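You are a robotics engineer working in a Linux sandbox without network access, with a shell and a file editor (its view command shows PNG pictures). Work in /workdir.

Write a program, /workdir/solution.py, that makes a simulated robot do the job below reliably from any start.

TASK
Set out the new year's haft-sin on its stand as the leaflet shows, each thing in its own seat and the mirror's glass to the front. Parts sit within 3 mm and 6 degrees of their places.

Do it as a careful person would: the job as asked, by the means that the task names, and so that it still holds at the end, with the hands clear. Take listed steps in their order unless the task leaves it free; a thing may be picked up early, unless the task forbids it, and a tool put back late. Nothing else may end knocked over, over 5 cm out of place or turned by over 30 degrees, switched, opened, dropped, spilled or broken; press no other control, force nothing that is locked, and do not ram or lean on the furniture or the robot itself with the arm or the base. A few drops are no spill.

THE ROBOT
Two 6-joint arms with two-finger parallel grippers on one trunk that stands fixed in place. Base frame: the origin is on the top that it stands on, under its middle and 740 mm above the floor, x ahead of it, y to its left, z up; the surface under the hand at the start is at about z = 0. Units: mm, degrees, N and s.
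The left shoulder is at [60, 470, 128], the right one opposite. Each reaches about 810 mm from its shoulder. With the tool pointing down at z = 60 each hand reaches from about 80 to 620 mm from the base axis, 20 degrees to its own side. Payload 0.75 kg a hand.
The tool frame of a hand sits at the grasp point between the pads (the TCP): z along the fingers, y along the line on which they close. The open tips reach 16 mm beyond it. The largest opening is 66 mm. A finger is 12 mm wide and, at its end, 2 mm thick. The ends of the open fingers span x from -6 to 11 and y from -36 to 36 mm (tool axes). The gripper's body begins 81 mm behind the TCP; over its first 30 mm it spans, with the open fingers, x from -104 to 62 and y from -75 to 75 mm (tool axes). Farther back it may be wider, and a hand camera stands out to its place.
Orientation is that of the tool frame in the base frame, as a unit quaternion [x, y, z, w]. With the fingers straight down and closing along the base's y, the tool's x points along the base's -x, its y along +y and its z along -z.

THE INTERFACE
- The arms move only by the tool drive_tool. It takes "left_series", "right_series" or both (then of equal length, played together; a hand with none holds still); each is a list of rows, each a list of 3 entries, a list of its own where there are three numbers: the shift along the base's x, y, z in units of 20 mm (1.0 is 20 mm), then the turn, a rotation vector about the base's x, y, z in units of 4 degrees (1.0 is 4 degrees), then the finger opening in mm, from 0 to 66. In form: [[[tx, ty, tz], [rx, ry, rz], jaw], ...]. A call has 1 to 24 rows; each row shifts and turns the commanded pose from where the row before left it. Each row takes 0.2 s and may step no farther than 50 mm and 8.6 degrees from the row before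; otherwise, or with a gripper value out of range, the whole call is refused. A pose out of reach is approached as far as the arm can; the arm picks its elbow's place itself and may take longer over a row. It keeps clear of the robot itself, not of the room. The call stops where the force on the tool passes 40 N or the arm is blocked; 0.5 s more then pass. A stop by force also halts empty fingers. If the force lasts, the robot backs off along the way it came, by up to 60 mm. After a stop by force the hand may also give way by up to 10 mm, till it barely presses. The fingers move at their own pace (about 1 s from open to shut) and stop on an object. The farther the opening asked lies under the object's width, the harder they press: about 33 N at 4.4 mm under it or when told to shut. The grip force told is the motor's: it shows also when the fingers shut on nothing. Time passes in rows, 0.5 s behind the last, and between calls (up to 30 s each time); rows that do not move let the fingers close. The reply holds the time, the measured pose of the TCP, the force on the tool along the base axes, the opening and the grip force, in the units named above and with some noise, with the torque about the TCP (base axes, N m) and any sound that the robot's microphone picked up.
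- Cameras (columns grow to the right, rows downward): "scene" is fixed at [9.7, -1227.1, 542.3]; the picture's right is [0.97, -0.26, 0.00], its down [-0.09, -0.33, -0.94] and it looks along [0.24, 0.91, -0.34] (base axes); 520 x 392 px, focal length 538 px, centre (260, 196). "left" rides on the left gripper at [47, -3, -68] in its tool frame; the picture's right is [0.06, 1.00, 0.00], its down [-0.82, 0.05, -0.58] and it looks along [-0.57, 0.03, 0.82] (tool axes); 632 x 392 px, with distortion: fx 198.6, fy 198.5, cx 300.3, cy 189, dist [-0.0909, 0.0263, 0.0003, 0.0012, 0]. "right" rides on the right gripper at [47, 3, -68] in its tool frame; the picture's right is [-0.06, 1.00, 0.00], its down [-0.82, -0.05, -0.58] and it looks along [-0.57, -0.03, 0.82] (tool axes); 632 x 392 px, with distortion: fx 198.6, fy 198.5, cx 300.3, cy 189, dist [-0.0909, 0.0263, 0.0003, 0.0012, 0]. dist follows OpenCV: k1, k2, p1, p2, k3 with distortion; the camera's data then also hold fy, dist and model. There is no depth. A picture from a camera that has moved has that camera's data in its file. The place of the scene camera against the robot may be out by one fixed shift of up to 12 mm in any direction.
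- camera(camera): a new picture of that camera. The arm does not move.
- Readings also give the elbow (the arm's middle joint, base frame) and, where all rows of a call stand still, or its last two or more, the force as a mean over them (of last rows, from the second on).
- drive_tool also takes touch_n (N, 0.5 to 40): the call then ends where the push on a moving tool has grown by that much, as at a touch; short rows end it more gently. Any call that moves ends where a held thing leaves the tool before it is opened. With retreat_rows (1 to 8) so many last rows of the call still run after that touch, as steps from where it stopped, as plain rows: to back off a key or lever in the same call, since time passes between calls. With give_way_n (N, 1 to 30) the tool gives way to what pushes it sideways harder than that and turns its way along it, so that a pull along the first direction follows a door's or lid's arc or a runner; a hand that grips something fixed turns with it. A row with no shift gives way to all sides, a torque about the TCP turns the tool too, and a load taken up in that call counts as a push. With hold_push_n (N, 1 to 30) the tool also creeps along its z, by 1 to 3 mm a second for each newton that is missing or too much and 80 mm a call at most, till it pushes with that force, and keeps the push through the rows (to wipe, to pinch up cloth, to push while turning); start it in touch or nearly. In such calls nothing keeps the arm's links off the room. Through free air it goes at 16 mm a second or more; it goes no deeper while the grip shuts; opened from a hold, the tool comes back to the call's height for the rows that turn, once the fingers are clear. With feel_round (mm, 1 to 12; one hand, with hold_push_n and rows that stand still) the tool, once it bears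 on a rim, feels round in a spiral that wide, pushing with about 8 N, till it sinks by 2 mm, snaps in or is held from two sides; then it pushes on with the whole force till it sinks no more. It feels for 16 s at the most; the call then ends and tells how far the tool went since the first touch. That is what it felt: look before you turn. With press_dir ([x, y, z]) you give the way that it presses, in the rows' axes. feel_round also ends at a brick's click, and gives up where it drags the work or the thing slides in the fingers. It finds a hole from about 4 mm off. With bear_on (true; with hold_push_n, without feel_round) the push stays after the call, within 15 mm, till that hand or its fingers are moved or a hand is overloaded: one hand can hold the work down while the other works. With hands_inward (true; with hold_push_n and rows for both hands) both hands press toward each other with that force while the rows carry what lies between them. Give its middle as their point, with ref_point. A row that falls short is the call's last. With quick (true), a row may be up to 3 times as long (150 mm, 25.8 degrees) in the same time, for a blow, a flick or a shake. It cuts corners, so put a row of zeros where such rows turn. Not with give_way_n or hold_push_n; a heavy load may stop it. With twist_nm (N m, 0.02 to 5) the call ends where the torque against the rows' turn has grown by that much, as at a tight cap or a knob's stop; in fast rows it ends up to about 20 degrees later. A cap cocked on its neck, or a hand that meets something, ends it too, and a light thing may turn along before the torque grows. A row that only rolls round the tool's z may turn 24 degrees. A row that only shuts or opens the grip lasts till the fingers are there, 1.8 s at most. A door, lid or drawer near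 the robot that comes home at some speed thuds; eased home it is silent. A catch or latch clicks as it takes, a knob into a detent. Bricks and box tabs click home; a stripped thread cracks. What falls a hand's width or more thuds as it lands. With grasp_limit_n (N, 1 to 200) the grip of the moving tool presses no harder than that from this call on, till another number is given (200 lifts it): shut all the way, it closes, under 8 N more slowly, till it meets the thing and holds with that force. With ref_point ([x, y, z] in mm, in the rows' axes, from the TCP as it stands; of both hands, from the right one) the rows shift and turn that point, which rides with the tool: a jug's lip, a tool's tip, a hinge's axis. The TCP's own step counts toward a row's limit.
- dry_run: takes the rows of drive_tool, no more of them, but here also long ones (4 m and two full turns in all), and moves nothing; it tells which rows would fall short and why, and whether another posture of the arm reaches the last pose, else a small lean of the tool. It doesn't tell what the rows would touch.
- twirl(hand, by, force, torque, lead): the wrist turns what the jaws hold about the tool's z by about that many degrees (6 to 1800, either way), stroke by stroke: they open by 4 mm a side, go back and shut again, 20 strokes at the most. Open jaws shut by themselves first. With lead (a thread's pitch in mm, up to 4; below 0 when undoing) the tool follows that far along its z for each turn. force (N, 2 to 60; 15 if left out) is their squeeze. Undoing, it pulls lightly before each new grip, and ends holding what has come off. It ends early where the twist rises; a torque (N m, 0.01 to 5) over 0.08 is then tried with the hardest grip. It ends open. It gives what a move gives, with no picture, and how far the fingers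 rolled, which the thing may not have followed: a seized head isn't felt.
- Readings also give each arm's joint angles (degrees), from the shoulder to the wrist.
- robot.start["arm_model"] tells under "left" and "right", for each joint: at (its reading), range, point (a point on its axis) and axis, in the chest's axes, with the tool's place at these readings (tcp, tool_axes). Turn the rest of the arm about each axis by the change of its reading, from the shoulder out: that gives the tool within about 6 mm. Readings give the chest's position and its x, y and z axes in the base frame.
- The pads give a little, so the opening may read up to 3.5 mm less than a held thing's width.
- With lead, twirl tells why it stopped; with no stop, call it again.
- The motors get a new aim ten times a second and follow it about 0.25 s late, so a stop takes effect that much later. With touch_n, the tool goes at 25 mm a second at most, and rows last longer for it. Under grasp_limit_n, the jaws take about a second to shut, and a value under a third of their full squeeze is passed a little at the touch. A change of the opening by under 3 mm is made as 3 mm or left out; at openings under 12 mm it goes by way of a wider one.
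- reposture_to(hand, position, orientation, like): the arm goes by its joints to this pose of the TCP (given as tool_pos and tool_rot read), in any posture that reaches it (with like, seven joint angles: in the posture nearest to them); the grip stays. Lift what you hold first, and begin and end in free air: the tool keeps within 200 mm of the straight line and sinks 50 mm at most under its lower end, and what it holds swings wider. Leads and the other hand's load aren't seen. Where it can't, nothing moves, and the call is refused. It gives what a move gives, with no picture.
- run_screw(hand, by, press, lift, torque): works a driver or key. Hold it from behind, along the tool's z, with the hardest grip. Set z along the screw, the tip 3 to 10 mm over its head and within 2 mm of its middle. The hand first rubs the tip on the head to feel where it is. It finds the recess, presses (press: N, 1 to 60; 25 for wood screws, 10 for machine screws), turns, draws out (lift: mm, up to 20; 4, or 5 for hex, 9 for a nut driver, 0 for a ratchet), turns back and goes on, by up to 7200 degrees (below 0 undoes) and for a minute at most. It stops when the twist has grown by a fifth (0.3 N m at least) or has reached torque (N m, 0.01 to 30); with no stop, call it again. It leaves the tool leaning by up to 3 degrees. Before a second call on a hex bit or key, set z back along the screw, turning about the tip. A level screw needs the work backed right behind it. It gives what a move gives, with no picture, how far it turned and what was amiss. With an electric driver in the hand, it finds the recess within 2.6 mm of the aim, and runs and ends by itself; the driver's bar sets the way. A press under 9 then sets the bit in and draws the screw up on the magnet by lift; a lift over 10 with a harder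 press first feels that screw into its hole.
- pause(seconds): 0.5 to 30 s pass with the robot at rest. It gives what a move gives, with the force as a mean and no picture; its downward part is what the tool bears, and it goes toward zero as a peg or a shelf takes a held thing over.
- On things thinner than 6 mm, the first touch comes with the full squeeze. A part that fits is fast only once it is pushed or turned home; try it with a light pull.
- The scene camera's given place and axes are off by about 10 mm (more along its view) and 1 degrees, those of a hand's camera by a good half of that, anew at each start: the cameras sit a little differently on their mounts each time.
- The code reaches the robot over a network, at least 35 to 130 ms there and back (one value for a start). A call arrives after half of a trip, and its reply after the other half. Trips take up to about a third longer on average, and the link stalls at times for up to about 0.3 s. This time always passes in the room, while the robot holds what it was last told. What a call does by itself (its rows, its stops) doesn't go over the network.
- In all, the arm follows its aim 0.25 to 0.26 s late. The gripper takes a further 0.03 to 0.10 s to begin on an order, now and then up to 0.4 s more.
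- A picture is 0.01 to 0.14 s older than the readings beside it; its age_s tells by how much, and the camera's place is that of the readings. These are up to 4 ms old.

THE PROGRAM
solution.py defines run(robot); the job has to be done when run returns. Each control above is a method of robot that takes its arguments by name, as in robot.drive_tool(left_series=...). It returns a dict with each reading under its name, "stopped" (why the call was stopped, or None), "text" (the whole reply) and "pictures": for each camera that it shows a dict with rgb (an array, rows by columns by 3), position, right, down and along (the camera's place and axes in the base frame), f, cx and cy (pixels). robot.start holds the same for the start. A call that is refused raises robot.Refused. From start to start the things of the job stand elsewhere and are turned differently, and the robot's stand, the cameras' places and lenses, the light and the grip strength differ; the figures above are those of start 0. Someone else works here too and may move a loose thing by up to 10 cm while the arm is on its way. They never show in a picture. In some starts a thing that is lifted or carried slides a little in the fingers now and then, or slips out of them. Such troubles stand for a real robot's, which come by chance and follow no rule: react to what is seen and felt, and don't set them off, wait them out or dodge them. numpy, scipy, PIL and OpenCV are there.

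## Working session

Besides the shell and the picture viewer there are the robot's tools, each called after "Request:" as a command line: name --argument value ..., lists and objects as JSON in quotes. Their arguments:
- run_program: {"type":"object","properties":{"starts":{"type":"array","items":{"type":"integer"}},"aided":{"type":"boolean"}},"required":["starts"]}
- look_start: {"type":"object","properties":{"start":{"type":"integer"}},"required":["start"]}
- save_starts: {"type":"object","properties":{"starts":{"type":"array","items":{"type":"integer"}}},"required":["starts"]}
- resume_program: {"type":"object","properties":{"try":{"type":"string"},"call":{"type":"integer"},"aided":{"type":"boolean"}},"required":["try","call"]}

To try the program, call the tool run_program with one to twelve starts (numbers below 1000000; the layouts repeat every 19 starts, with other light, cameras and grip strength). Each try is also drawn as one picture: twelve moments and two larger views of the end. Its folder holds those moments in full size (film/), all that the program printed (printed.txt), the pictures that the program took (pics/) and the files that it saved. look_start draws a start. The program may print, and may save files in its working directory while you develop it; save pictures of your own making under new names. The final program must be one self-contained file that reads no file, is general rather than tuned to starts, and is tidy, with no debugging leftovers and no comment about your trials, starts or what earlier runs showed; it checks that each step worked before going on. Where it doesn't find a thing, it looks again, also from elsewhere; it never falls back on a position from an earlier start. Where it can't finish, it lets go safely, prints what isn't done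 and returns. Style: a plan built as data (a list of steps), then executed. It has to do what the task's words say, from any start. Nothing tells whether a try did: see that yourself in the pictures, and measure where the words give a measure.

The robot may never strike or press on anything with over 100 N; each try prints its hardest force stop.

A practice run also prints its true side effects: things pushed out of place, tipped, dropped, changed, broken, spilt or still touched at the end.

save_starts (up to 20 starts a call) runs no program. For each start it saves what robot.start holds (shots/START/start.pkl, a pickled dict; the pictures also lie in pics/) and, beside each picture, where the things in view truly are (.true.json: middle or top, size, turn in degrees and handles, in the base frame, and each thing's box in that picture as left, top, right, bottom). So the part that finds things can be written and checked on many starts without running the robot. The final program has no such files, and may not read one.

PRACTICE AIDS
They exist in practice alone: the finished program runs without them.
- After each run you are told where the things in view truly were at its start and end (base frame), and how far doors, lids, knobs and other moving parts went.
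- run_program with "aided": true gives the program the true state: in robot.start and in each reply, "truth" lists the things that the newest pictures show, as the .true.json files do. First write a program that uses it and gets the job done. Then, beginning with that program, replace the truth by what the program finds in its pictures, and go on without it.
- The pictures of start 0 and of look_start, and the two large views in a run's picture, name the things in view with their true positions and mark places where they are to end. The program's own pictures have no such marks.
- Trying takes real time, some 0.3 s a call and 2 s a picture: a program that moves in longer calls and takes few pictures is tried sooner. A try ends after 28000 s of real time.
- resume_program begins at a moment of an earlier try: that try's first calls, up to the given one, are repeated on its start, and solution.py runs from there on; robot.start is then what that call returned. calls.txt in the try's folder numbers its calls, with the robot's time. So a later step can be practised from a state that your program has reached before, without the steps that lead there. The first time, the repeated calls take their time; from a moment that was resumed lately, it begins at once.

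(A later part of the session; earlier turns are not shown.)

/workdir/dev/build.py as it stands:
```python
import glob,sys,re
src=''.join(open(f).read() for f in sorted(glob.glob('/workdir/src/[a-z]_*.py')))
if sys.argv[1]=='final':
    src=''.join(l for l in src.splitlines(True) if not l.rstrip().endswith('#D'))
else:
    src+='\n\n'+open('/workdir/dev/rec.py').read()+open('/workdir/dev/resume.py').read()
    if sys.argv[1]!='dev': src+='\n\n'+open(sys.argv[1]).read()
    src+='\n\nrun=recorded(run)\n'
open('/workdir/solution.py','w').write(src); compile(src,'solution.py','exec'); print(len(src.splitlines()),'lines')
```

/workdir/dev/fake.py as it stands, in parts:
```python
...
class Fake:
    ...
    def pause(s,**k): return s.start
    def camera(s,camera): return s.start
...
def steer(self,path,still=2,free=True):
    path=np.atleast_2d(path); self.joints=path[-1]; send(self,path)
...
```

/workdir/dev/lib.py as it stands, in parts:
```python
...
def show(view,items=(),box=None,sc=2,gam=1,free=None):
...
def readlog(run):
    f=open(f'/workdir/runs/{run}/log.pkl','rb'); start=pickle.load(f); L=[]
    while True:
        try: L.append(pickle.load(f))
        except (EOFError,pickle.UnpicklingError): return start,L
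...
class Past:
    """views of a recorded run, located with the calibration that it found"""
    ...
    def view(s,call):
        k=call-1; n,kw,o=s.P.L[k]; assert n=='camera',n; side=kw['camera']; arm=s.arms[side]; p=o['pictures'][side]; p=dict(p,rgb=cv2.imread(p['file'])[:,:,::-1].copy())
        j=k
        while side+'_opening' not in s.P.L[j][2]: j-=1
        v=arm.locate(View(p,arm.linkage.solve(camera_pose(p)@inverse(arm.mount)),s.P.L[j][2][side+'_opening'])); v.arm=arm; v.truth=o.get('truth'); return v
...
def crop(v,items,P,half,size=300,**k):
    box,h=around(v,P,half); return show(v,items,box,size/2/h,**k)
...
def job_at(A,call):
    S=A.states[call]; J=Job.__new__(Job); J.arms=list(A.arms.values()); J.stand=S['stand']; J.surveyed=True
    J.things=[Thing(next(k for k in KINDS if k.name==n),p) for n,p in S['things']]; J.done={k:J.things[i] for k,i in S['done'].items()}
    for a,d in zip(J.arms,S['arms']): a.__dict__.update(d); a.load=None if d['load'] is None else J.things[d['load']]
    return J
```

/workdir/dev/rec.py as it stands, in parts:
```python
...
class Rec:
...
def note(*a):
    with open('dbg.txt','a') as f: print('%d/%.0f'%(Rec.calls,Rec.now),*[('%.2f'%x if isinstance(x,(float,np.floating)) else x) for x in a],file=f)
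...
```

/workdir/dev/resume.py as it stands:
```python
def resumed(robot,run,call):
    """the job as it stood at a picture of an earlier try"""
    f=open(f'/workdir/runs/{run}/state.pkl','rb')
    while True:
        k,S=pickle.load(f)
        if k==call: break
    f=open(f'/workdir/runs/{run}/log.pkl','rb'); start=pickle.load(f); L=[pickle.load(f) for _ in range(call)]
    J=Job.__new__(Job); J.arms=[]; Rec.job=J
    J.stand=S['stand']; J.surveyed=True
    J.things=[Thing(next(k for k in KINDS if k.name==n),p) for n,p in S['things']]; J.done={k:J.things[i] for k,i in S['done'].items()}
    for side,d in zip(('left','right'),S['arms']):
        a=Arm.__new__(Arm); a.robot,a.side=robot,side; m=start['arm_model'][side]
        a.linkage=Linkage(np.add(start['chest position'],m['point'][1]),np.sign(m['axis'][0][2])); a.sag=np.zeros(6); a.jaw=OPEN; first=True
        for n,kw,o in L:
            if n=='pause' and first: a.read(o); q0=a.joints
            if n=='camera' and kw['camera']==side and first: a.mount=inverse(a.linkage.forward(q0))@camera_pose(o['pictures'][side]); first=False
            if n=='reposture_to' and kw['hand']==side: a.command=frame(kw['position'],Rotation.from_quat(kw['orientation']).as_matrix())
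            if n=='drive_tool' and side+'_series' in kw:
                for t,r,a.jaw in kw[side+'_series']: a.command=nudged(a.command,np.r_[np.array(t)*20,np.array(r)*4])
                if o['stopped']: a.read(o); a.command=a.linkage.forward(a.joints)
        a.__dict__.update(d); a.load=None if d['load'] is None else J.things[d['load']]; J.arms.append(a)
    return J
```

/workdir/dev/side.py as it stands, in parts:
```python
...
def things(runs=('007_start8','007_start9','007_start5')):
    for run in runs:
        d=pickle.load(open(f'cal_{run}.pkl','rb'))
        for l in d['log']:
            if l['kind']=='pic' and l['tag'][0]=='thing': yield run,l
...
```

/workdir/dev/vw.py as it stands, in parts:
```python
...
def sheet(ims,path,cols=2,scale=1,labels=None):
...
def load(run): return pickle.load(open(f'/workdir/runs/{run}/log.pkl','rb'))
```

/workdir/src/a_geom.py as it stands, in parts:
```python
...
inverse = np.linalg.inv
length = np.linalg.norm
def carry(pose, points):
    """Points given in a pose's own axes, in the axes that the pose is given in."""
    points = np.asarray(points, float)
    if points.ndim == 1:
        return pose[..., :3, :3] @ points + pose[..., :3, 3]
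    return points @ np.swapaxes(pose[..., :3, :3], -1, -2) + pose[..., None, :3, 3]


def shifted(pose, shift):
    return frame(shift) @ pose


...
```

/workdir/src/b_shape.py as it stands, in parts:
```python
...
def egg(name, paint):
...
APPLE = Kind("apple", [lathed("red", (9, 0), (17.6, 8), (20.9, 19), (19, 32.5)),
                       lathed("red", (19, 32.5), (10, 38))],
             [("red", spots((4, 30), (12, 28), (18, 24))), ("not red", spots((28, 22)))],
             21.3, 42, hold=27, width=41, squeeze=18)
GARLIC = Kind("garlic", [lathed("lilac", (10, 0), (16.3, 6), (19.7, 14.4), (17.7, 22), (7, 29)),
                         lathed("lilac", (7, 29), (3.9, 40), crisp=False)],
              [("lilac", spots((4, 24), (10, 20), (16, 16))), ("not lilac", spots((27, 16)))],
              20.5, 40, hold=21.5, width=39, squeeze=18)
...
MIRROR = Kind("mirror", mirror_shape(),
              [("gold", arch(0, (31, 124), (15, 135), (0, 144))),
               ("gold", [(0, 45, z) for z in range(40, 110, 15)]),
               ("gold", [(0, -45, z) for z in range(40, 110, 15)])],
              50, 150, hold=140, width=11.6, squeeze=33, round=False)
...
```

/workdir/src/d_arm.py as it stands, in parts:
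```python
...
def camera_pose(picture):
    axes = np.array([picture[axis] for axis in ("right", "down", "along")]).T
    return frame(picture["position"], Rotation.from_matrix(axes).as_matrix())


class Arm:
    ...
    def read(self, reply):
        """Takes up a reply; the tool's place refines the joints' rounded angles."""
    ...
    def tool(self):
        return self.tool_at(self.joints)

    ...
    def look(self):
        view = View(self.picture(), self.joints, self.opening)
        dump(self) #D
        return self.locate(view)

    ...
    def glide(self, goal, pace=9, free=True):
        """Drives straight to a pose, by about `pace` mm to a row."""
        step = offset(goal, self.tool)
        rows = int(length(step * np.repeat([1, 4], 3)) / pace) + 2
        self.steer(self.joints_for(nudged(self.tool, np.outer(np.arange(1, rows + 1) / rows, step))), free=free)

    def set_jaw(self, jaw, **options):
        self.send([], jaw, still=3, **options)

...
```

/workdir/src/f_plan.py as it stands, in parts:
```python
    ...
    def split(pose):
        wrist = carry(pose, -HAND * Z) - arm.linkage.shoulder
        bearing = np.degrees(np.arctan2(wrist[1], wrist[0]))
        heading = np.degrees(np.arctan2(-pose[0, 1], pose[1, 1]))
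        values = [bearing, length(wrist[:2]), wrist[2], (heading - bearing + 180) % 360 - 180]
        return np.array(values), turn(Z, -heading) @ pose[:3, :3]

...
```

```bash
cd /workdir && python - <<'EOF'
import re
s=open('dev/lib.py').read()
s=s.replace("J.stand=S['stand']; J.surveyed=True\n","J.stand=S['stand']; J.surveyed=True; J.holders=S.get('holders',[]); J.lost=[]; J.shunned=[]\n")
open('dev/lib.py','w').write(s)
EOF
cat dev/vw.py; cat > /tmp/a.py <<'EOF'
import sys; sys.path.insert(0,'/workdir/dev')
from lib import *
A=Past('020_start1'); ims=[]
for c,nx in ((193,195),(195,199),(199,203),(203,208),(204,208),(208,217)):
    J=job_at(A,c); v=A.view(c); m=[t for t in J.things if t.kind is MIRROR][0]
    S=A.states[nx]; 
    pose=m.pose
    if c in (193,): pose=[p for n,p in S['things'] if n=='mirror'][0]
    if c in (199,203,204): pose=J.arms[1].tool@S['arms'][1]['grip']
    ims.append(show(v,[(MIRROR.shape,pose)],sc=1))
sheet(ims,2)
EOF
python /tmp/a.py
```

```text
import cv2,numpy as np,pickle
def sheet(ims,path,cols=2,scale=1,labels=None):
    out=[]
    for i,im in enumerate(ims):
        im=np.ascontiguousarray(im)
        if im.ndim==2: im=np.dstack([im]*3)
        im=np.clip(im,0,255).astype(np.uint8)
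        if scale!=1: im=cv2.resize(im,None,fx=scale,fy=scale,interpolation=cv2.INTER_CUBIC if scale>1 else cv2.INTER_AREA)
        im=im.copy()
        if labels: cv2.putText(im,str(labels[i]),(3,14),0,0.45,(255,0,255),1)
        out.append(im)
    H=max(i.shape[0] for i in out); W=max(i.shape[1] for i in out)
    out=[np.pad(i,((0,H-i.shape[0]),(0,W-i.shape[1]),(0,0))) for i in out]
    while len(out)%cols: out.append(out[0]*0)
    cv2.imwrite(path,np.vstack([np.hstack(out[i:i+cols]) for i in range(0,len(out),cols)])[:,:,::-1])
def load(run): return pickle.load(open(f'/workdir/runs/{run}/log.pkl','rb'))Traceback (most recent call last):
  File "/tmp/a.py", line 11, in <module>
    sheet(ims,2)
    ~~~~~^^^^^^^
  File "/workdir/dev/vw.py", line 15, in sheet
    cv2.imwrite(path,np.vstack([np.hstack(out[i:i+cols]) for i in range(0,len(out),cols)])[:,:,::-1])
    ~~~~~~~~~~~^^^^^^^^^^^^^^^^^^^^^^^^^^^^^^^^^^^^^^^^^^^^^^^^^^^^^^^^^^^^^^^^^^^^^^^^^^^^^^^^^^^^^^
cv2.error: OpenCV(4.12.0) :-1: error: (-5:Bad argument) in function 'imwrite'
> Overload resolution failed:
>  - Expected 'filename' to be a str or path-like object
>  - Expected 'filename' to be a str or path-like object
```

View /workdir/v/a.png

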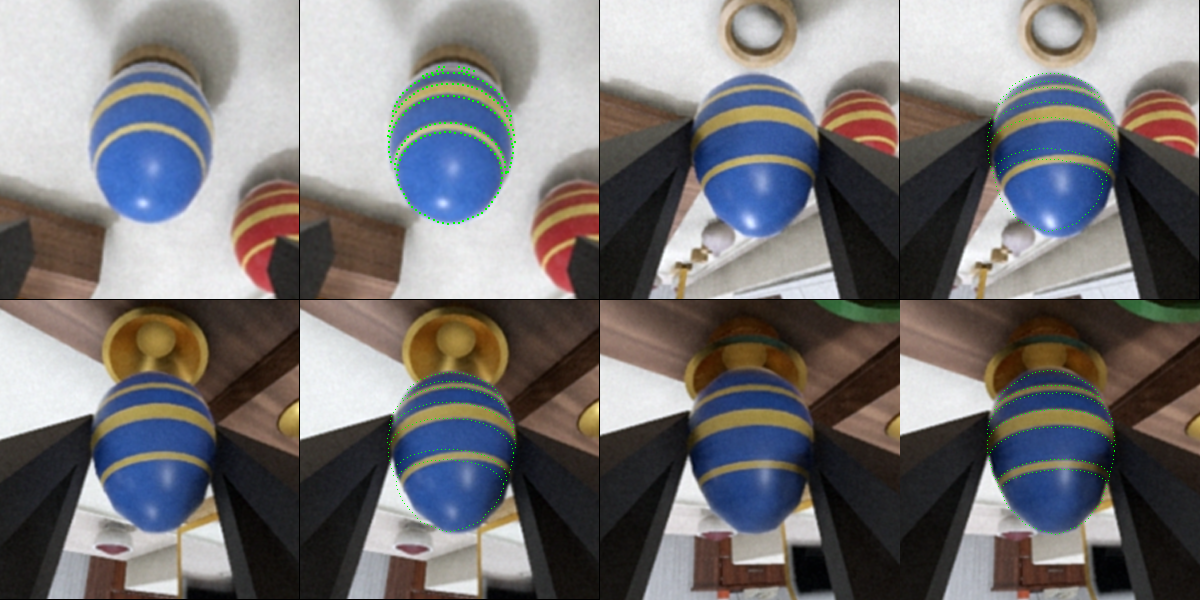

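```bash
cd /workdir && sed -i "s/sheet(ims,2)/sheet(ims,'v\/a.png',2)/" /tmp/a.py && python /tmp/a.py
```

```text
(no output)
```

View /workdir/v/a.png

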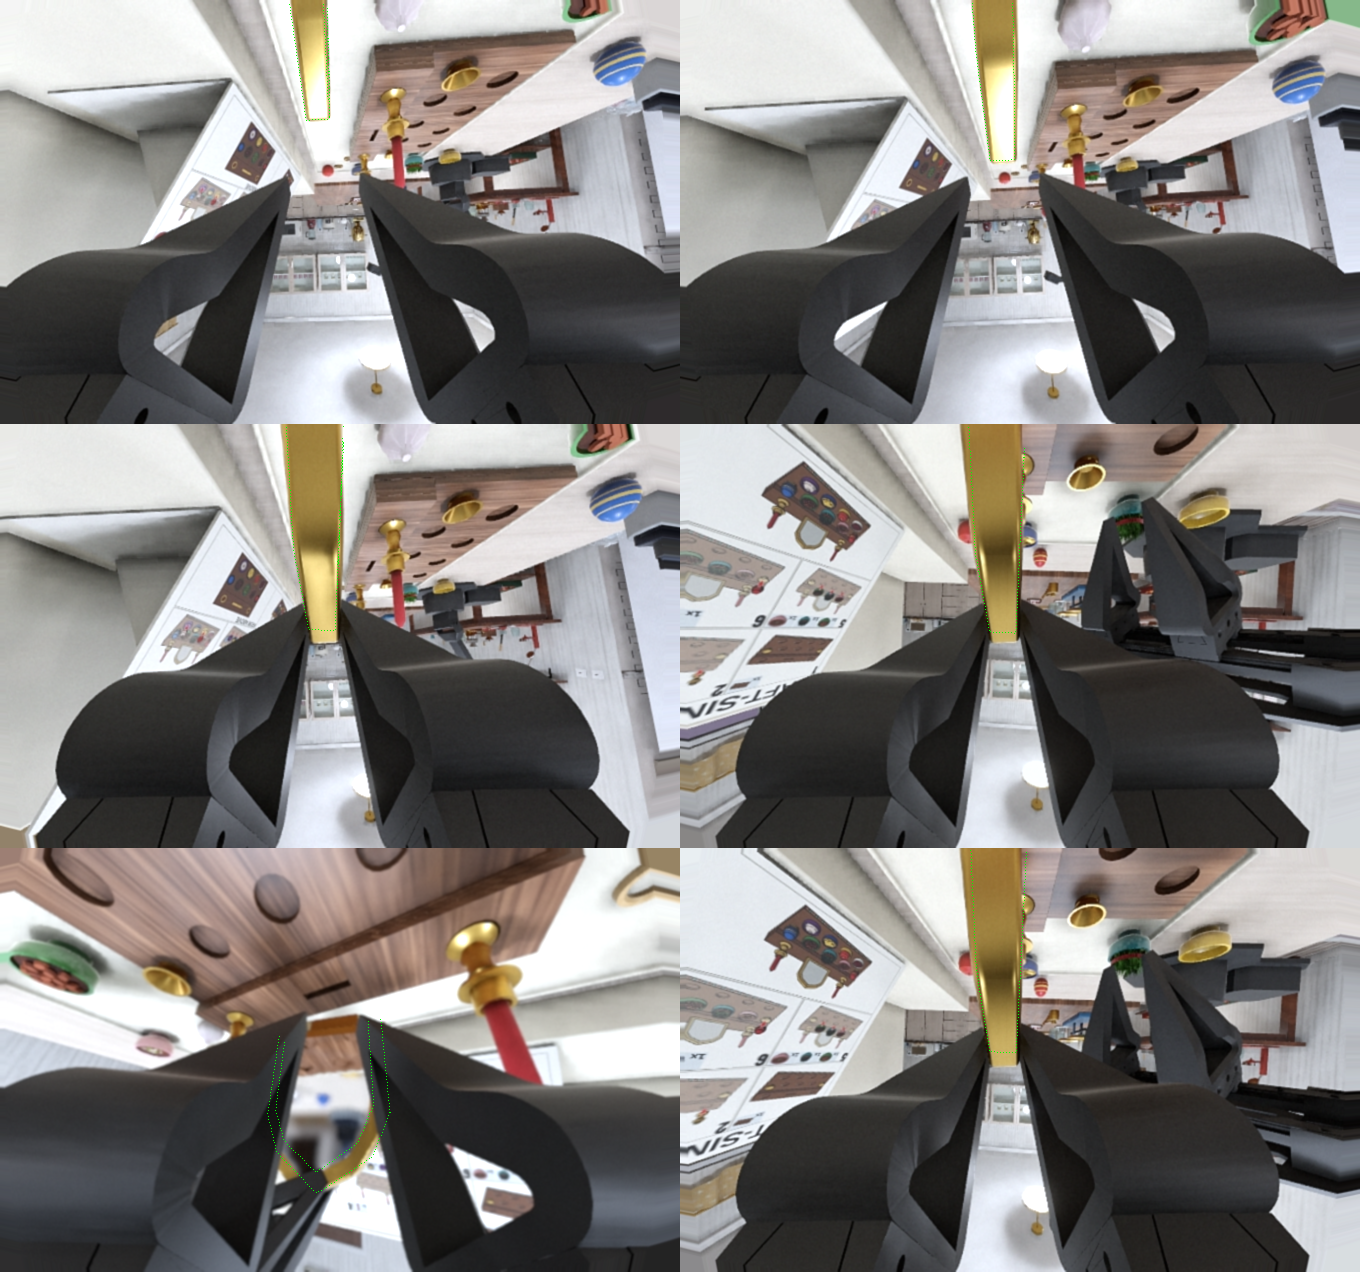

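```bash
cd /workdir && for s in 4 8 9; do awk '/STEP garlic True/{f=1} /STEP review/{exit} f' runs/020_start$s/dbg.txt | grep -v -E 'route|line|TROUBLE|stance|glide|drift' | cut -c1-190; done; cat > /tmp/a.py <<'EOF'
import sys; sys.path.insert(0,'/workdir/dev')
from lib import *
start,L=readlog('020_start8')
for k in (391,512,516,1385):
    T=L[k-1][2].get('truth'); T=T['things'] if isinstance(T,dict) else T
    for t in T or []:
        if t['tilt']>5: print(k,{a:b for a,b in t.items() if a!='box'})
print(L[504][2]['text'][:900])
EOF
python /tmp/a.py
```

```text
567/1025 STEP garlic True
567/1025 choose garlic right 0.06 direct True lean 0.00 [268.54 -56.31  26.73]
571/1038   watch garlic 0.64 36 0.94 [-0.71 -0.21 -1.14  0.    0.    0.  ] [157.29   1.79  -1.14] T 150,3,0 t0
573/1040   watch garlic 0.54 33 0.94 [-0.16  0.66 -0.32  0.   -0.    0.  ] [157.13   2.45  -1.45] T 150,3,0 t0
575/1045   shut 39.20 15.40
577/1047   load 0.53 30 14/16 [ 0.89  0.06 -0.89  0.01 -0.05  0.  ] [3.58 0.06 8.94] T 151,2,39 t0
579/1052   load 0.48 28 17/20 [ 1.15 -0.14  1.22 -0.    0.08  0.  ] [ 4.73 -0.08 10.16] T 262,-54,76 t0
579/1052   aim [2.65 6.61] up 38.00 tilt 0.42 drop 7.27
583/1057   load 0.59 36 19/21 [ 0.59 -0.38 -0.04  0.04  0.03 -0.  ] [ 5.32 -0.46 10.12] T 262,-53,46 t1
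583/1057   aim [0.36 1.54] up 8.67 tilt 0.66 drop 7.31
587/1061   load 0.39 23 14/26 [ 1.35  0.43 -6.04 -0.25 -3.1   0.01] [ 6.67 -0.03  4.08] T 262,-51,46 t1
587/1061   aim [ 0.78 -0.29] up 8.46 tilt 4.08 drop 13.75
589/1063   load 0.00 0 0/0 [0. 0. 0. 0. 0. 0.] [ 6.67 -0.03  4.08] T 261,-52,37 t0
589/1063   down -1.28 seen [-1.05 -0.24 -1.39] tilt 2.93
593/1068   check 0.00 0 0/0 [0. 0. 0. 0. 0. 0.] [0. 0. 0. 0. 0. 0.] T 262,-52,26 t1
595/1070   check 0.00 0 0/0 [0. 0. 0. 0. 0. 0.] [0. 0. 0. 0. 0. 0.] T 262,-52,26 t1
597/1074   check 0.75 6 5/6 [ 0.18  0.17  0.17 -0.02  0.02 -0.  ] [ 0.29  0.36  0.39 -0.21 -0.1   0.  ] T 262,-52,26 t1
597/1074 STEP apple True
597/1074 choose apple left 0.02 direct True lean 0.00 [268.93  95.59  27.  ]
600/1091   watch apple 0.87 89 0.94 [ 0.21  0.61  1.67 -0.14  0.35  0.  ] [439.95 407.31   9.93] T 431,411,6 t0
602/1093   watch apple 0.89 102 0.94 [ 0.27  0.2   0.09  0.02 -0.01  0.  ] [440.23 407.52  10.03] T 431,411,6 t0
604/1097   shut 40.70 16.00
606/1100   load 0.89 107 69/70 [-0.53  0.21  0.1   0.23  0.33  0.01] [ 3.67  0.21 10.89] T 431,413,45 t0
609/1110   load 0.79 95 69/69 [ 0.06  0.05 -0.17 -0.17 -0.03  0.01] [ 3.73  0.26 10.72] T 262,101,70 t1
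609/1110   aim [ 3.85 -9.31] up 43.10 tilt 0.14 drop 1.19
613/1115   load 0.83 101 67/70 [ 0.35 -0.17 -0.62 -0.09  0.51  0.01] [ 4.08  0.09 10.1 ] T 262,97,34 t2
613/1115   aim [ 0.38 -0.75] up 8.48 tilt 0.84 drop 1.85
617/1119   load 0.78 94 66/69 [-0.27  0.02  0.44  0.2  -0.48 -0.04] [ 3.81  0.1  10.54] T 263,97,35 t2
617/1119   aim [-0.49  0.62] up 8.82 tilt 1.56 drop 1.37
619/1121   load 0.95 71 57/58 [-0.2   0.1   0.25 -0.02 -0.46  0.01] [ 3.61  0.2  10.8 ] T 263,98,26 t1
619/1121   down 0.19 seen [ 1.83 -0.16 -0.08] tilt 0.97
623/1126   check 0.78 53 44/48 [ 1.38 -0.93  0.54  0.04  0.03 -0.  ] [ 1.02 -0.24  1.89  1.68  1.54 -0.  ] T 263,98,27 t0
894/1717 STEP garlic True
894/1717 choose garlic right 0.01 direct True lean 0.00 [264.23 -99.16  26.9 ]
897/1727   watch garlic 0.50 33 0.76 [0.54 4.63 0.65 0.03 0.01 0.  ] [ 431.68 -208.79    3.02] T 426,-216,6 t0
899/1728   watch garlic 0.49 37 0.76 [-0.17  0.16  0.86  0.    0.   -0.  ] [ 431.5  -208.63    3.88] T 426,-216,6 t0
901/1733   shut 39.10 14.60
903/1735   load 0.28 21 8/12 [ 1.82 -0.37 -4.81 -2.74 -0.66 -0.02] [ 5.05 -0.37  5.17] T 426,-217,43 t0
906/1742   load 0.54 44 24/25 [ 0.34 -0.1  -0.63 -0.16 -0.16 -0.  ] [ 5.39 -0.47  4.54] T 264,-105,69 t3
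906/1742   aim [0.68 7.69] up 32.98 tilt 0.25 drop 12.95
910/1747   load 0.54 44 29/30 [ 0.04  0.07  0.06  0.1   0.19 -0.01] [ 5.44 -0.4   4.61] T 262,-101,44 t3
910/1747   aim [0.01 0.09] up 8.05 tilt 0.99 drop 12.87
912/1749   load 0.88 7 6/6 [-0.37 -0.2   0.4   0.01 -0.03  0.01] [ 5.07 -0.6   5.01] T 262,-101,35 t3
912/1749   down -0.04 seen [ 0.52  0.61 -0.72] tilt 0.09
916/1754   check 0.00 0 0/0 [ 0.  0. -0.  0.  0.  0.] [ 0.  0. -0.  0.  0.  0.] T 262,-101,27 t0
918/1757   check 0.00 0 0/0 [ 0.  0. -0.  0.  0.  0.] [ 0.  0. -0.  0.  0.  0.] T 262,-101,27 t0
920/1761   check 0.71 5 4/4 [ 0.32  0.34  0.01 -0.05  0.04 -0.  ] [-0.65 -3.67 -2.61  2.17 -0.29 -0.  ] T 262,-101,27 t0
920/1761 STEP apple True
920/1761 choose apple left 0.00 direct True lean 0.00 [262.75  51.42  26.87]
925/1783   watch apple 0.90 84 0.92 [ 0.07  0.37  1.31  0.03 -0.11  0.  ] [167.35 151.11   2.97] T 168,148,0 t0
928/1786   watch apple 0.93 96 0.92 [ 0.03 -0.08  0.03  0.01  0.02 -0.  ] [167.37 151.03   2.99] T 168,148,0 t0
930/1790   shut 40.00 16.20
932/1793   load 0.96 99 77/78 [ 0.34 -0.32 -0.28  0.08  0.33 -0.01] [ 4.15 -0.32 11.  ] T 167,148,37 t0
934/1798   load 0.86 89 64/64 [-0.04  0.02  0.02 -0.1  -0.21  0.01] [ 4.11 -0.3  11.02] T 259,46,70 t0
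934/1798   aim [ 5.31 -4.36] up 43.16 tilt 0.49 drop 0.88
940/1805   load 0.80 82 58/59 [-0.02 -0.05 -0.06  0.01 -0.03  0.01] [ 4.09 -0.35 10.97] T 263,46,34 t2
940/1805   aim [-0.54  0.09] up 8.64 tilt 1.60 drop 0.94
942/1807   load 0.97 60 45/46 [-0.12 -0.07  0.42  0.16 -0.04  0.  ] [ 3.97 -0.43 11.38] T 263,48,26 t1
942/1807   down 0.06 seen [ 0.74  0.33 -0.4 ] tilt 0.59
946/1812   check 0.81 50 44/48 [ 1.24 -1.3   0.52  0.06  0.1  -0.  ] [ 0.79 -0.26  2.48  2.33  1.64 -0.  ] T 263,47,27 t0
624/1115 STEP garlic True
624/1115 choose garlic right 0.29 direct True lean 0.00 [ 263.66 -157.82   26.28]
627/1124   watch garlic 0.57 34 0.75 [0.42 4.   0.4  0.06 0.04 0.  ] [ 356.1  -258.74    3.66] T 355,-257,6 t0
629/1126   watch garlic 0.54 37 0.79 [ 0.19 -0.01  0.65 -0.   -0.   -0.  ] [ 356.29 -258.75    4.31] T 355,-257,6 t0
631/1130   shut 39.10 16.00
633/1133   load 0.39 26 16/19 [-1.03  0.31 -1.31 -0.03  0.01 -0.01] [2.62 0.31 9.07] T 353,-256,43 t0
636/1140   load 0.38 26 20/27 [ 2.82  0.2  -4.04  4.13  0.86 -0.03] [5.44 0.51 5.04] T 262,-157,74 t1
636/1140   aim [3.77 9.68] up 37.85 tilt 4.39 drop 12.42
642/1148   load 0.61 43 27/24 [ 0.34  0.26 -0.46  0.05  0.05 -0.  ] [5.78 0.77 4.58] T 262,-153,43 t4
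642/1148   aim [1.65 0.79] up 8.83 tilt 0.74 drop 12.89
645/1151   load 0.57 40 27/28 [-0.   -0.04  0.03  0.   -0.02 -0.  ] [5.78 0.73 4.6 ] T 264,-153,43 t4
645/1151   aim [0.22 0.22] up 8.95 tilt 1.10 drop 12.86
647/1153   load 0.83 5 3/5 [-0.42  0.02  0.37 -0.01 -0.03  0.  ] [5.36 0.75 4.97] T 263,-154,35 t4
647/1153   down 0.85 seen [-0.1   0.35  0.35] tilt 0.29
651/1158   check 0.00 0 0/0 [0. 0. 0. 0. 0. 0.] [0. 0. 0. 0. 0. 0.] T 262,-154,27 t0
653/1160   check 0.00 0 0/0 [0. 0. 0. 0. 0. 0.] [0. 0. 0. 0. 0. 0.] T 262,-154,27 t0
655/1164   check 0.57 4 3/3 [ 0.24 -0.02  0.11  0.    0.03 -0.  ] [ 0.29  0.97  1.16 -0.56  0.12 -0.  ] T 262,-154,27 t0
655/1164 STEP apple True
655/1164 choose apple left 0.38 direct True lean 10.00 [264.58  -5.05  27.24]
659/1184   watch apple 0.92 93 0.87 [-0.1  -0.57 -0.56  0.39 -0.3  -0.  ] [91.24 49.47 -0.14] T 87,51,0 t0
661/1186   watch apple 0.90 102 0.85 [ 0.37  0.26 -0.05 -0.01  0.   -0.  ] [91.61 49.72 -0.19] T 87,51,0 t0
663/1191   shut 41.00 15.50
665/1193   load 0.89 97 68/68 [-0.    0.31 -0.08  0.11  0.3  -0.02] [ 2.63  0.31 10.52] T 87,51,39 t0
668/1204   load 0.90 98 65/66 [ 0.3   0.05 -0.71 -0.23 -0.07  0.06] [2.93 0.35 9.8 ] T 262,-1,72 t0
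668/1204   aim [ 1.34 -6.06] up 43.61 tilt 0.11 drop 3.05
671/1208   load 0.77 84 51/50 [ 0.22 -0.22 -0.4   0.33  0.28 -0.07] [3.15 0.14 9.41] T 261,-2,37 t1
671/1208   aim [ 0.92 -1.67] up 8.65 tilt 1.00 drop 3.43
676/1214   load 0.81 89 53/52 [ 0.09  0.   -0.12  0.    0.14 -0.02] [3.23 0.14 9.29] T 262,-4,37 t1
676/1214   aim [-0.19 -0.13] up 9.24 tilt 0.81 drop 3.54
679/1217   load 0.92 61 46/46 [-0.64 -0.02  0.89 -0.06 -1.05  0.02] [ 2.59  0.12 10.18] T 261,-3,29 t1
679/1217   down 0.92 seen [-0.36 -1.5   0.04] tilt 1.05
683/1223   check 0.80 52 45/47 [ 0.37 -1.8   0.32  0.27  0.16 -0.  ] [ 0.1  -1.34  1.01  1.28  0.91  0.  ] T 261,-4,27 t0
391 {'name': 'small purple bowl', 'centre': [324.0, -388.0, 18.0], 'size': [57.0, 54.0, 34.0], 'yaw': 146.0, 'tilt': 6, 'foot_top_z': [-2.0, 39.0]}
391 {'name': 'blue wooden egg', 'centre': [163.0, 46.0, 18.0], 'size': [38.0, 38.0, 48.0], 'yaw': -5.0, 'tilt': 91, 'foot_top_z': [-9.0, 45.0]}
512 {'name': 'blue coin bowl', 'centre': [155.0, 313.0, 23.0], 'size': [57.0, 57.0, 37.0], 'yaw': -63.0, 'tilt': 55, 'foot_top_z': [-18.0, 64.0]}
512 {'name': 'blue wooden egg', 'centre': [165.0, 46.0, 17.0], 'size': [38.0, 38.0, 48.0], 'yaw': -6.0, 'tilt': 92, 'foot_top_z': [-10.0, 45.0]}
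516 {'name': 'blue coin bowl', 'centre': [155.0, 313.0, 23.0], 'size': [57.0, 57.0, 37.0], 'yaw': -63.0, 'tilt': 55, 'foot_top_z': [-18.0, 64.0]}
516 {'name': 'blue wooden egg', 'centre': [165.0, 46.0, 17.0], 'size': [38.0, 38.0, 48.0], 'yaw': -6.0, 'tilt': 92, 'foot_top_z': [-10.0, 45.0]}
1385 {'name': 'blue coin bowl', 'centre': [155.0, 313.0, 23.0], 'size': [57.0, 57.0, 37.0], 'yaw': -63.0, 'tilt': 55, 'foot_top_z': [-18.0, 64.0]}
1385 {'name': 'blue wooden egg', 'centre': [165.0, 46.0, 17.0], 'size': [38.0, 38.0, 48.0], 'yaw': -6.0, 'tilt': 92, 'foot_top_z': [-10.0, 45.0]}
t: 971.1
left_tool_pos: [158.1, 321.2, 75.2]
left_tool_rot: [0.466, 0.878, 0.059, -0.093]
left_wrist_force: [0.3, -0.8, 1.6]
left_mean force: [0.35, 0.1, -3.86]
left_wrist_torque: [0.05, 0.01, 0.06]
left_opening: 15.1
left_finger_force: 0.1
left_joint angles: [57.3, -16.9, 0.0, 139.7, -0.7, 70.0, 1.6]
left_elbow: [43.9, 496.1, 432.0]
right_tool_pos: [271.8, -455.2, 260.8]
right_tool_rot: [0.009, 1.0, -0.019, -0.015]
right_wrist_force: [-1.5, 0.8, -1.3]
right_mean force: [0.65, 0.31, -1.47]
right_wrist_torque: [-0.02, -0.11, -0.05]
right_opening: 65.8
right_finger_force: 0.0
right_joint angles: [5.9, -26.1, 0.0, 109.1, -2.0, 99.0, 6.7]
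right_elbow: [-17.9, -478.0, 424.2]
left joints allow a turn about the tool's z of: [170.0, -170.0]
chest position: [-0.0, -0.0, 127.9]
chest axes: [[1.0, 0.0, 0.0], [0.0, 1.0, 0.0], [0.0, 0.0, 1.0]]
stopped in row 10 (left hand): the held thing left the to
```

```bash
cd /workdir && cat > /tmp/a.py <<'EOF'
import sys; sys.path.insert(0,'/workdir/dev')
from lib import *
ims=[]
for run,cs in (('020_start4',(573,577,583,589,593)),('020_start8',(899,903,910,912,916)),('020_start9',(629,633,642,647,651))):
    A=Past(run); ks=sorted(A.states)
    for c in cs:
        J=job_at(A,c); v=A.view(c); g=[t for t in J.things if t.kind is GARLIC][0]; arm=J.arms[1]
        pose=g.pose
        if arm.load: pose=v.tool@A.states[cs[1]]['arms'][1]['grip']
        ims.append(crop(v,[(GARLIC.shape,pose)],carry(pose,Z*18),34,size=290))
sheet(ims,'v/a.png',5)
EOF
python /tmp/a.py
```

```text
(no output)
```

View /workdir/v/a.png

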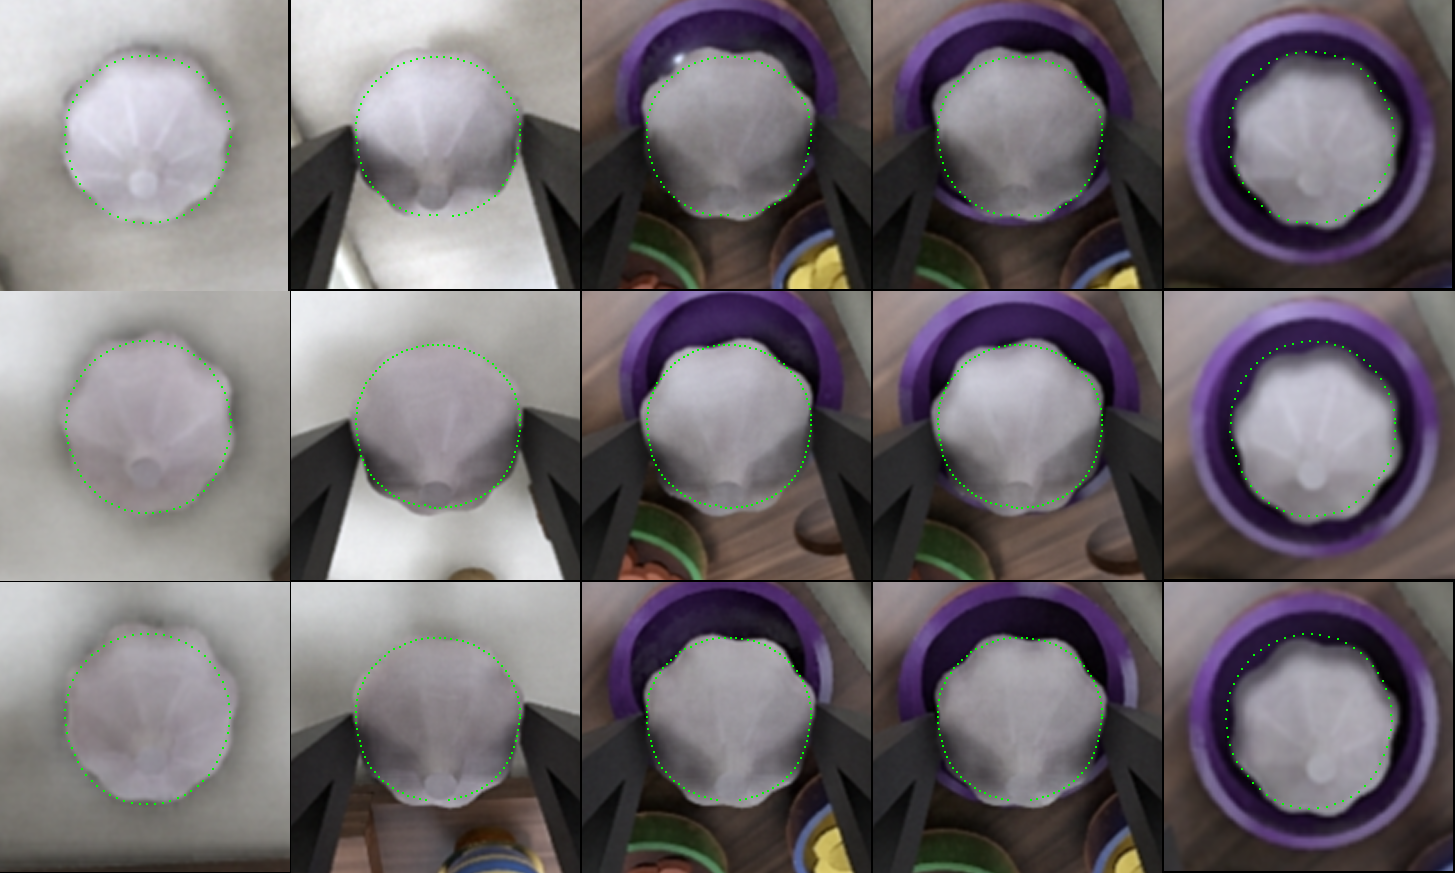

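```bash
cd /workdir && python - <<'EOF'
s=open('dev/resume.py').read()
s=s.replace("J.stand=S['stand']; J.surveyed=True\n","J.stand=S['stand']; J.surveyed=True; J.holders=S['holders']; J.lost=[]; J.shunned=[]\n")
s=s.replace("J.done={k:J.things[i] for k,i in S['done'].items()}\n","J.done={k:J.things[i] for k,i in S['done'].items()}\n    for t,h in zip(J.things,S['homes']): t.home=h\n")
open('dev/resume.py','w').write(s)
EOF
cat > dev/x_egg.py <<'EOF'
def run(robot):
    J=resumed(robot,'020_start8',383); arm=J.arms[0]; egg=arm.load
    def see(w):
        arm.look(); T=Rec.truth; T=T['things'] if isinstance(T,dict) else T
        note(w,arm.tool[:3,3],arm.opening,[(t['centre'],t['tilt']) for t in T if 'blue wooden' in t['name']])
    see('start'); arm.load=None
    arm.steer(arm.joints, still=1); see('eased')
    arm.set_jaw(egg.kind.width + 10); see('open')
    robot.pause(seconds=1); see('wait')
    for k in range(4):
        arm.glide(shifted(arm.tool, Z * 15)); see('up')
    robot.pause(seconds=3); see('wait')
EOF
python dev/build.py dev/x_egg.py; sed -n 380,388p runs/020_start8/calls.txt | cut -c1-200
```

```text
1850 lines
380 679.0 s camera
381 681.4 s drive_tool
382 683.0 s drive_tool
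383 683.0 s camera
384 684.2 s drive_tool
385 685.5 s drive_tool
386 688.1 s drive_tool
387 693.8 s drive_tool
388 696.1 s drive_tool
```

Request:
resume_program --try "020_start8" --call 383 --aided true

```text
start 8: the program crashed; ended at 683 s after 0 calls; force stops 0; side effects: hs blue egg is still touched; picture: runs/021_start8/film.png
truly, at the start (base frame, mm): white sumac bowl middle [445.0, -299.0, 27.0], turned -111.0 degrees; blue coin bowl middle [158.0, 331.0, 19.0], turned -73.0 degrees; small purple bowl middle [324.0, -388.0, 19.0], turned 147.0 degrees; pink pudding bowl middle [246.0, -211.0, 23.0], turned -26.0 degrees; teal sprout bowl middle [265.0, 235.0, 37.0], turned -90.0 degrees; green oleaster bowl middle [355.0, -215.0, 27.0], turned -90.0 degrees; small red apple middle [168.0, 148.0, 20.0], turned 72.0 degrees; garlic bulb middle [426.0, -216.0, 26.0], turned -135.0 degrees; red wooden egg middle [337.0, 223.0, 30.0], turned 132.0 degrees; blue wooden egg middle [301.0, 339.0, 30.0], turned 79.0 degrees; arched mirror middle [505.0, -275.0, 81.0], turned -90.0 degrees; brass candlestick middle [443.0, 463.0, 34.0], turned 179.0 degrees; red candle middle [510.0, -65.0, 49.0], turned -90.0 degrees; brass candlestick middle [512.0, 7.0, 40.0], turned -149.0 degrees; red candle middle [510.0, -135.0, 49.0], turned -90.0 degrees; haft-sin stand middle [336.0, 10.0, 24.0], turned -90.0 degrees
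truly, at the end (base frame, mm): white sumac bowl middle [445.0, -299.0, 27.0], turned -111.0 degrees; small yellow bowl middle [77.0, 124.0, 17.0], turned -62.0 degrees; blue coin bowl middle [158.0, 331.0, 19.0], turned -73.0 degrees; small purple bowl middle [324.0, -388.0, 18.0], turned 146.0 degrees; pink pudding bowl middle [333.0, 87.0, 32.0], turned -60.0 degrees; teal sprout bowl middle [332.0, 10.0, 46.0], turned 160.0 degrees; green oleaster bowl middle [333.0, -65.0, 36.0], turned 20.0 degrees; small red apple middle [168.0, 148.0, 20.0], turned 72.0 degrees; garlic bulb middle [426.0, -216.0, 26.0], turned -135.0 degrees; red wooden egg middle [337.0, 223.0, 30.0], turned 132.0 degrees; blue wooden egg middle [156.0, -1.0, 24.0], turned 29.0 degrees; arched mirror middle [412.0, 10.0, 102.0], turned -91.0 degrees; brass candlestick middle [413.0, -112.0, 67.0], turned 70.0 degrees; red candle middle [412.0, 133.0, 127.0], turned -110.0 degrees; brass candlestick middle [412.0, 132.0, 67.0], turned -169.0 degrees; red candle middle [413.0, -112.0, 127.0], turned -77.0 degrees
Traceback (most recent call last):
  File "solution.py", line 1795, in wrapped
    try: run(Rec(robot))
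         ~~~^^^^^^^^^^^^
  File "solution.py", line 1837, in run
    J=resumed(robot,'020_start8',383); arm=J.arms[0]; egg=arm.load
  File "solution.py", line 1826, in resumed
    if n=='pause' and first: a.read(o); q0=a.joints
                             ~~~~~~^^^
  File "solution.py", line 637, in read
    if self.load:
       ^^^^^^^^^
AttributeError: 'Arm' object has no attribute 'load'
```

```bash
cd /workdir && sed -i "s/a.sag=np.zeros(6); a.jaw=OPEN; first=True/a.sag=np.zeros(6); a.jaw=OPEN; a.load=None; first=True/" dev/resume.py && python dev/build.py dev/x_egg.py
```

```text
1850 lines
```

Request:
resume_program --try "020_start8" --call 383 --aided true

```text
start 8: the program ran to its end; ended at 698 s after 17 calls; force stops 0; side effects: none; picture: runs/022_start8/film.png
truly, at the start (base frame, mm): white sumac bowl middle [445.0, -299.0, 27.0], turned -111.0 degrees; blue coin bowl middle [158.0, 331.0, 19.0], turned -73.0 degrees; small purple bowl middle [324.0, -388.0, 19.0], turned 147.0 degrees; pink pudding bowl middle [246.0, -211.0, 23.0], turned -26.0 degrees; teal sprout bowl middle [265.0, 235.0, 37.0], turned -90.0 degrees; green oleaster bowl middle [355.0, -215.0, 27.0], turned -90.0 degrees; small red apple middle [168.0, 148.0, 20.0], turned 72.0 degrees; garlic bulb middle [426.0, -216.0, 26.0], turned -135.0 degrees; red wooden egg middle [337.0, 223.0, 30.0], turned 132.0 degrees; blue wooden egg middle [301.0, 339.0, 30.0], turned 79.0 degrees; arched mirror middle [505.0, -275.0, 81.0], turned -90.0 degrees; brass candlestick middle [443.0, 463.0, 34.0], turned 179.0 degrees; red candle middle [510.0, -65.0, 49.0], turned -90.0 degrees; brass candlestick middle [512.0, 7.0, 40.0], turned -149.0 degrees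; red candle middle [510.0, -135.0, 49.0], turned -90.0 degrees; haft-sin stand middle [336.0, 10.0, 24.0], turned -90.0 degrees
truly, at the end (base frame, mm): white sumac bowl middle [445.0, -299.0, 27.0], turned -111.0 degrees; small yellow bowl middle [77.0, 124.0, 17.0], turned -62.0 degrees; blue coin bowl middle [158.0, 331.0, 19.0], turned -73.0 degrees; small purple bowl middle [324.0, -388.0, 18.0], turned 146.0 degrees; pink pudding bowl middle [333.0, 87.0, 32.0], turned -60.0 degrees; teal sprout bowl middle [332.0, 10.0, 46.0], turned 160.0 degrees; green oleaster bowl middle [333.0, -65.0, 36.0], turned 20.0 degrees; small red apple middle [168.0, 148.0, 20.0], turned 72.0 degrees; garlic bulb middle [426.0, -216.0, 26.0], turned -135.0 degrees; red wooden egg middle [337.0, 223.0, 30.0], turned 132.0 degrees; blue wooden egg middle [155.0, -1.0, 24.0], turned 29.0 degrees; arched mirror middle [412.0, 10.0, 102.0], turned -91.0 degrees; brass candlestick middle [413.0, -112.0, 67.0], turned 70.0 degrees; red candle middle [412.0, 133.0, 127.0], turned -110.0 degrees; brass candlestick middle [412.0, 132.0, 67.0], turned -169.0 degrees; red candle middle [413.0, -112.0, 127.0], turned -77.0 degrees
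```

```bash
cd /workdir && cat runs/022_start8/dbg.txt
```

```text
1/0 start [158.09  -3.65  33.24] 36.20 [([156.0, -1.0, 24.0], 0)]
3/684 eased [157.67  -3.46  33.43] 36.20 [([156.0, -1.0, 24.0], 0)]
5/686 open [157.66  -3.36  32.73] 47.30 [([155.0, -1.0, 24.0], 0)]
7/687 wait [157.66  -3.36  32.73] 47.30 [([155.0, -1.0, 24.0], 0)]
9/689 up [157.99  -2.69  48.72] 47.30 [([155.0, -1.0, 24.0], 0)]
11/691 up [157.82  -1.45  64.3 ] 47.30 [([155.0, -1.0, 24.0], 0)]
13/692 up [157.75  -0.8   79.4 ] 47.30 [([155.0, -1.0, 24.0], 0)]
15/694 up [157.77  -0.34  94.19] 47.30 [([155.0, -1.0, 24.0], 0)]
17/698 wait [157.77  -0.34  94.19] 47.30 [([155.0, -1.0, 24.0], 0)]
17/698 end cpu 1.30
```

```bash
cd /workdir && cat > dev/x_egg.py <<'EOF'
def run(robot):
    f=open('/workdir/runs/020_start8/log.pkl','rb'); start=pickle.load(f); L=[pickle.load(f) for _ in range(391)]
    for k in range(383,391):
        n,kw,o=L[k]; r=getattr(robot,n)(**kw); robot.camera(camera='scene'); T=Rec.truth; T=T['things'] if isinstance(T,dict) else T
        note(k+1,n,list(kw),r.get('left_tool_pos'),r.get('right_tool_pos'),[(t['centre'],t['tilt']) for t in T if 'blue wooden' in t['name']],[l for l in r['text'].split('\n') if 'sound' in l or 'heard' in l],[l for l in o['text'].split('\n') if 'sound' in l or 'heard' in l])
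EOF
python dev/build.py dev/x_egg.py
```

```text
1843 lines
```

Request:
resume_program --try "020_start8" --call 383 --aided true

```text
start 8: the program ran to its end; ended at 704 s after 16 calls; force stops 0; side effects: none; picture: runs/023_start8/film.png
truly, at the start (base frame, mm): white sumac bowl middle [445.0, -299.0, 27.0], turned -111.0 degrees; blue coin bowl middle [158.0, 331.0, 19.0], turned -73.0 degrees; small purple bowl middle [324.0, -388.0, 19.0], turned 147.0 degrees; pink pudding bowl middle [246.0, -211.0, 23.0], turned -26.0 degrees; teal sprout bowl middle [265.0, 235.0, 37.0], turned -90.0 degrees; green oleaster bowl middle [355.0, -215.0, 27.0], turned -90.0 degrees; small red apple middle [168.0, 148.0, 20.0], turned 72.0 degrees; garlic bulb middle [426.0, -216.0, 26.0], turned -135.0 degrees; red wooden egg middle [337.0, 223.0, 30.0], turned 132.0 degrees; blue wooden egg middle [301.0, 339.0, 30.0], turned 79.0 degrees; arched mirror middle [505.0, -275.0, 81.0], turned -90.0 degrees; brass candlestick middle [443.0, 463.0, 34.0], turned 179.0 degrees; red candle middle [510.0, -65.0, 49.0], turned -90.0 degrees; brass candlestick middle [512.0, 7.0, 40.0], turned -149.0 degrees; red candle middle [510.0, -135.0, 49.0], turned -90.0 degrees; haft-sin stand middle [336.0, 10.0, 24.0], turned -90.0 degrees
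truly, at the end (base frame, mm): white sumac bowl middle [445.0, -299.0, 27.0], turned -111.0 degrees; small yellow bowl middle [77.0, 124.0, 17.0], turned -62.0 degrees; blue coin bowl middle [158.0, 331.0, 19.0], turned -73.0 degrees; small purple bowl middle [324.0, -388.0, 18.0], turned 146.0 degrees; pink pudding bowl middle [333.0, 87.0, 32.0], turned -60.0 degrees; teal sprout bowl middle [332.0, 10.0, 46.0], turned 160.0 degrees; green oleaster bowl middle [333.0, -65.0, 36.0], turned 20.0 degrees; small red apple middle [168.0, 148.0, 20.0], turned 72.0 degrees; garlic bulb middle [426.0, -216.0, 26.0], turned -135.0 degrees; red wooden egg middle [337.0, 223.0, 30.0], turned 132.0 degrees; blue wooden egg middle [154.0, 51.0, 17.0], turned -77.0 degrees; arched mirror middle [412.0, 10.0, 102.0], turned -91.0 degrees; brass candlestick middle [413.0, -112.0, 67.0], turned 70.0 degrees; red candle middle [412.0, 133.0, 127.0], turned -110.0 degrees; brass candlestick middle [412.0, 132.0, 67.0], turned -169.0 degrees; red candle middle [413.0, -112.0, 127.0], turned -77.0 degrees
```

```bash
cd /workdir && cat runs/023_start8/dbg.txt
```

```text
2/684 384 drive_tool ['left_series'] [151.3, -13.2, 35.5] [269.4, -457.8, 256.2] [([156.0, -1.0, 24.0], 0)] [] []
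4/685 385 drive_tool ['left_series'] [150.8, -13.0, 35.5] [269.4, -457.8, 256.3] [([156.0, -1.0, 24.0], 0)] [] []
6/688 386 drive_tool ['left_series'] [151.1, -11.5, 94.1] [269.3, -457.8, 256.3] [([156.0, -1.0, 24.0], 0)] [] []
8/694 387 drive_tool ['left_series'] [318.9, 368.3, 231.0] [269.3, -457.9, 256.3] [([156.0, -1.0, 24.0], 0)] [] []
10/696 388 drive_tool ['left_series'] [283.5, 445.8, 261.4] [269.2, -457.9, 256.3] [([156.0, -1.0, 24.0], 0)] [] []
12/701 389 drive_tool ['right_series'] [283.0, 446.0, 260.9] [216.1, -46.4, 121.6] [([156.0, -1.0, 24.0], 0)] [] []
14/704 390 drive_tool ['right_series'] [282.4, 446.1, 261.0] [170.6, -4.4, 94.0] [([154.0, 51.0, 17.0], 108)] [] []
16/704 391 camera ['camera'] None None [([154.0, 51.0, 17.0], 108)] [] []
16/704 end cpu 0.69
```

```bash
cd /workdir && cat > /tmp/a.py <<'EOF'
import sys; sys.path.insert(0,'/workdir/dev')
from lib import *
ims=[]
for run,cs,k,side in (('020_start4',(602,606,623),APPLE,0),('020_start9',(661,665,683),APPLE,0)):
    A=Past(run)
    for c in cs:
        J=job_at(A,c); v=A.view(c); g=[t for t in J.things if t.kind is k][0]
        ims.append(crop(v,[],carry(g.pose,Z*20),34,size=240))
# side views
for run in ('020_start4','020_start8','020_start9','020_start1'):
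    A=Past(run); best={APPLE:[],GARLIC:[]}
    for c,S in A.states.items():
        if not S['things']: continue
        n,kw,o=A.P.L[c-1]; p=o['pictures'][kw['camera']]; cam=camera_pose(p)
        for nme,pose in S['things']:
            for k in best:
                if nme==k.name:
                    l=carry(inverse(cam),carry(pose,Z*20)); r=carry(pose,Z*20)-cam[:3,3]
                    if l[2]>30 and abs(l[0]/l[2])<1.2 and -.85<l[1]/l[2]<-.05: best[k].append((length(r)*(1+3*abs(r[2])/length(r)),c,pose))
    for k in best:
        for d,c,pose in sorted(best[k],key=lambda a:a[0])[:1]+sorted(best[k],key=lambda a:a[0])[4:5]+sorted(best[k],key=lambda a:a[0])[9:10]:
            v=A.view(c); ims.append(crop(v,[],carry(pose,Z*20),40,size=240))
sheet(ims,'v/a.png',6)
EOF
python /tmp/a.py
```

```text
(no output)
```

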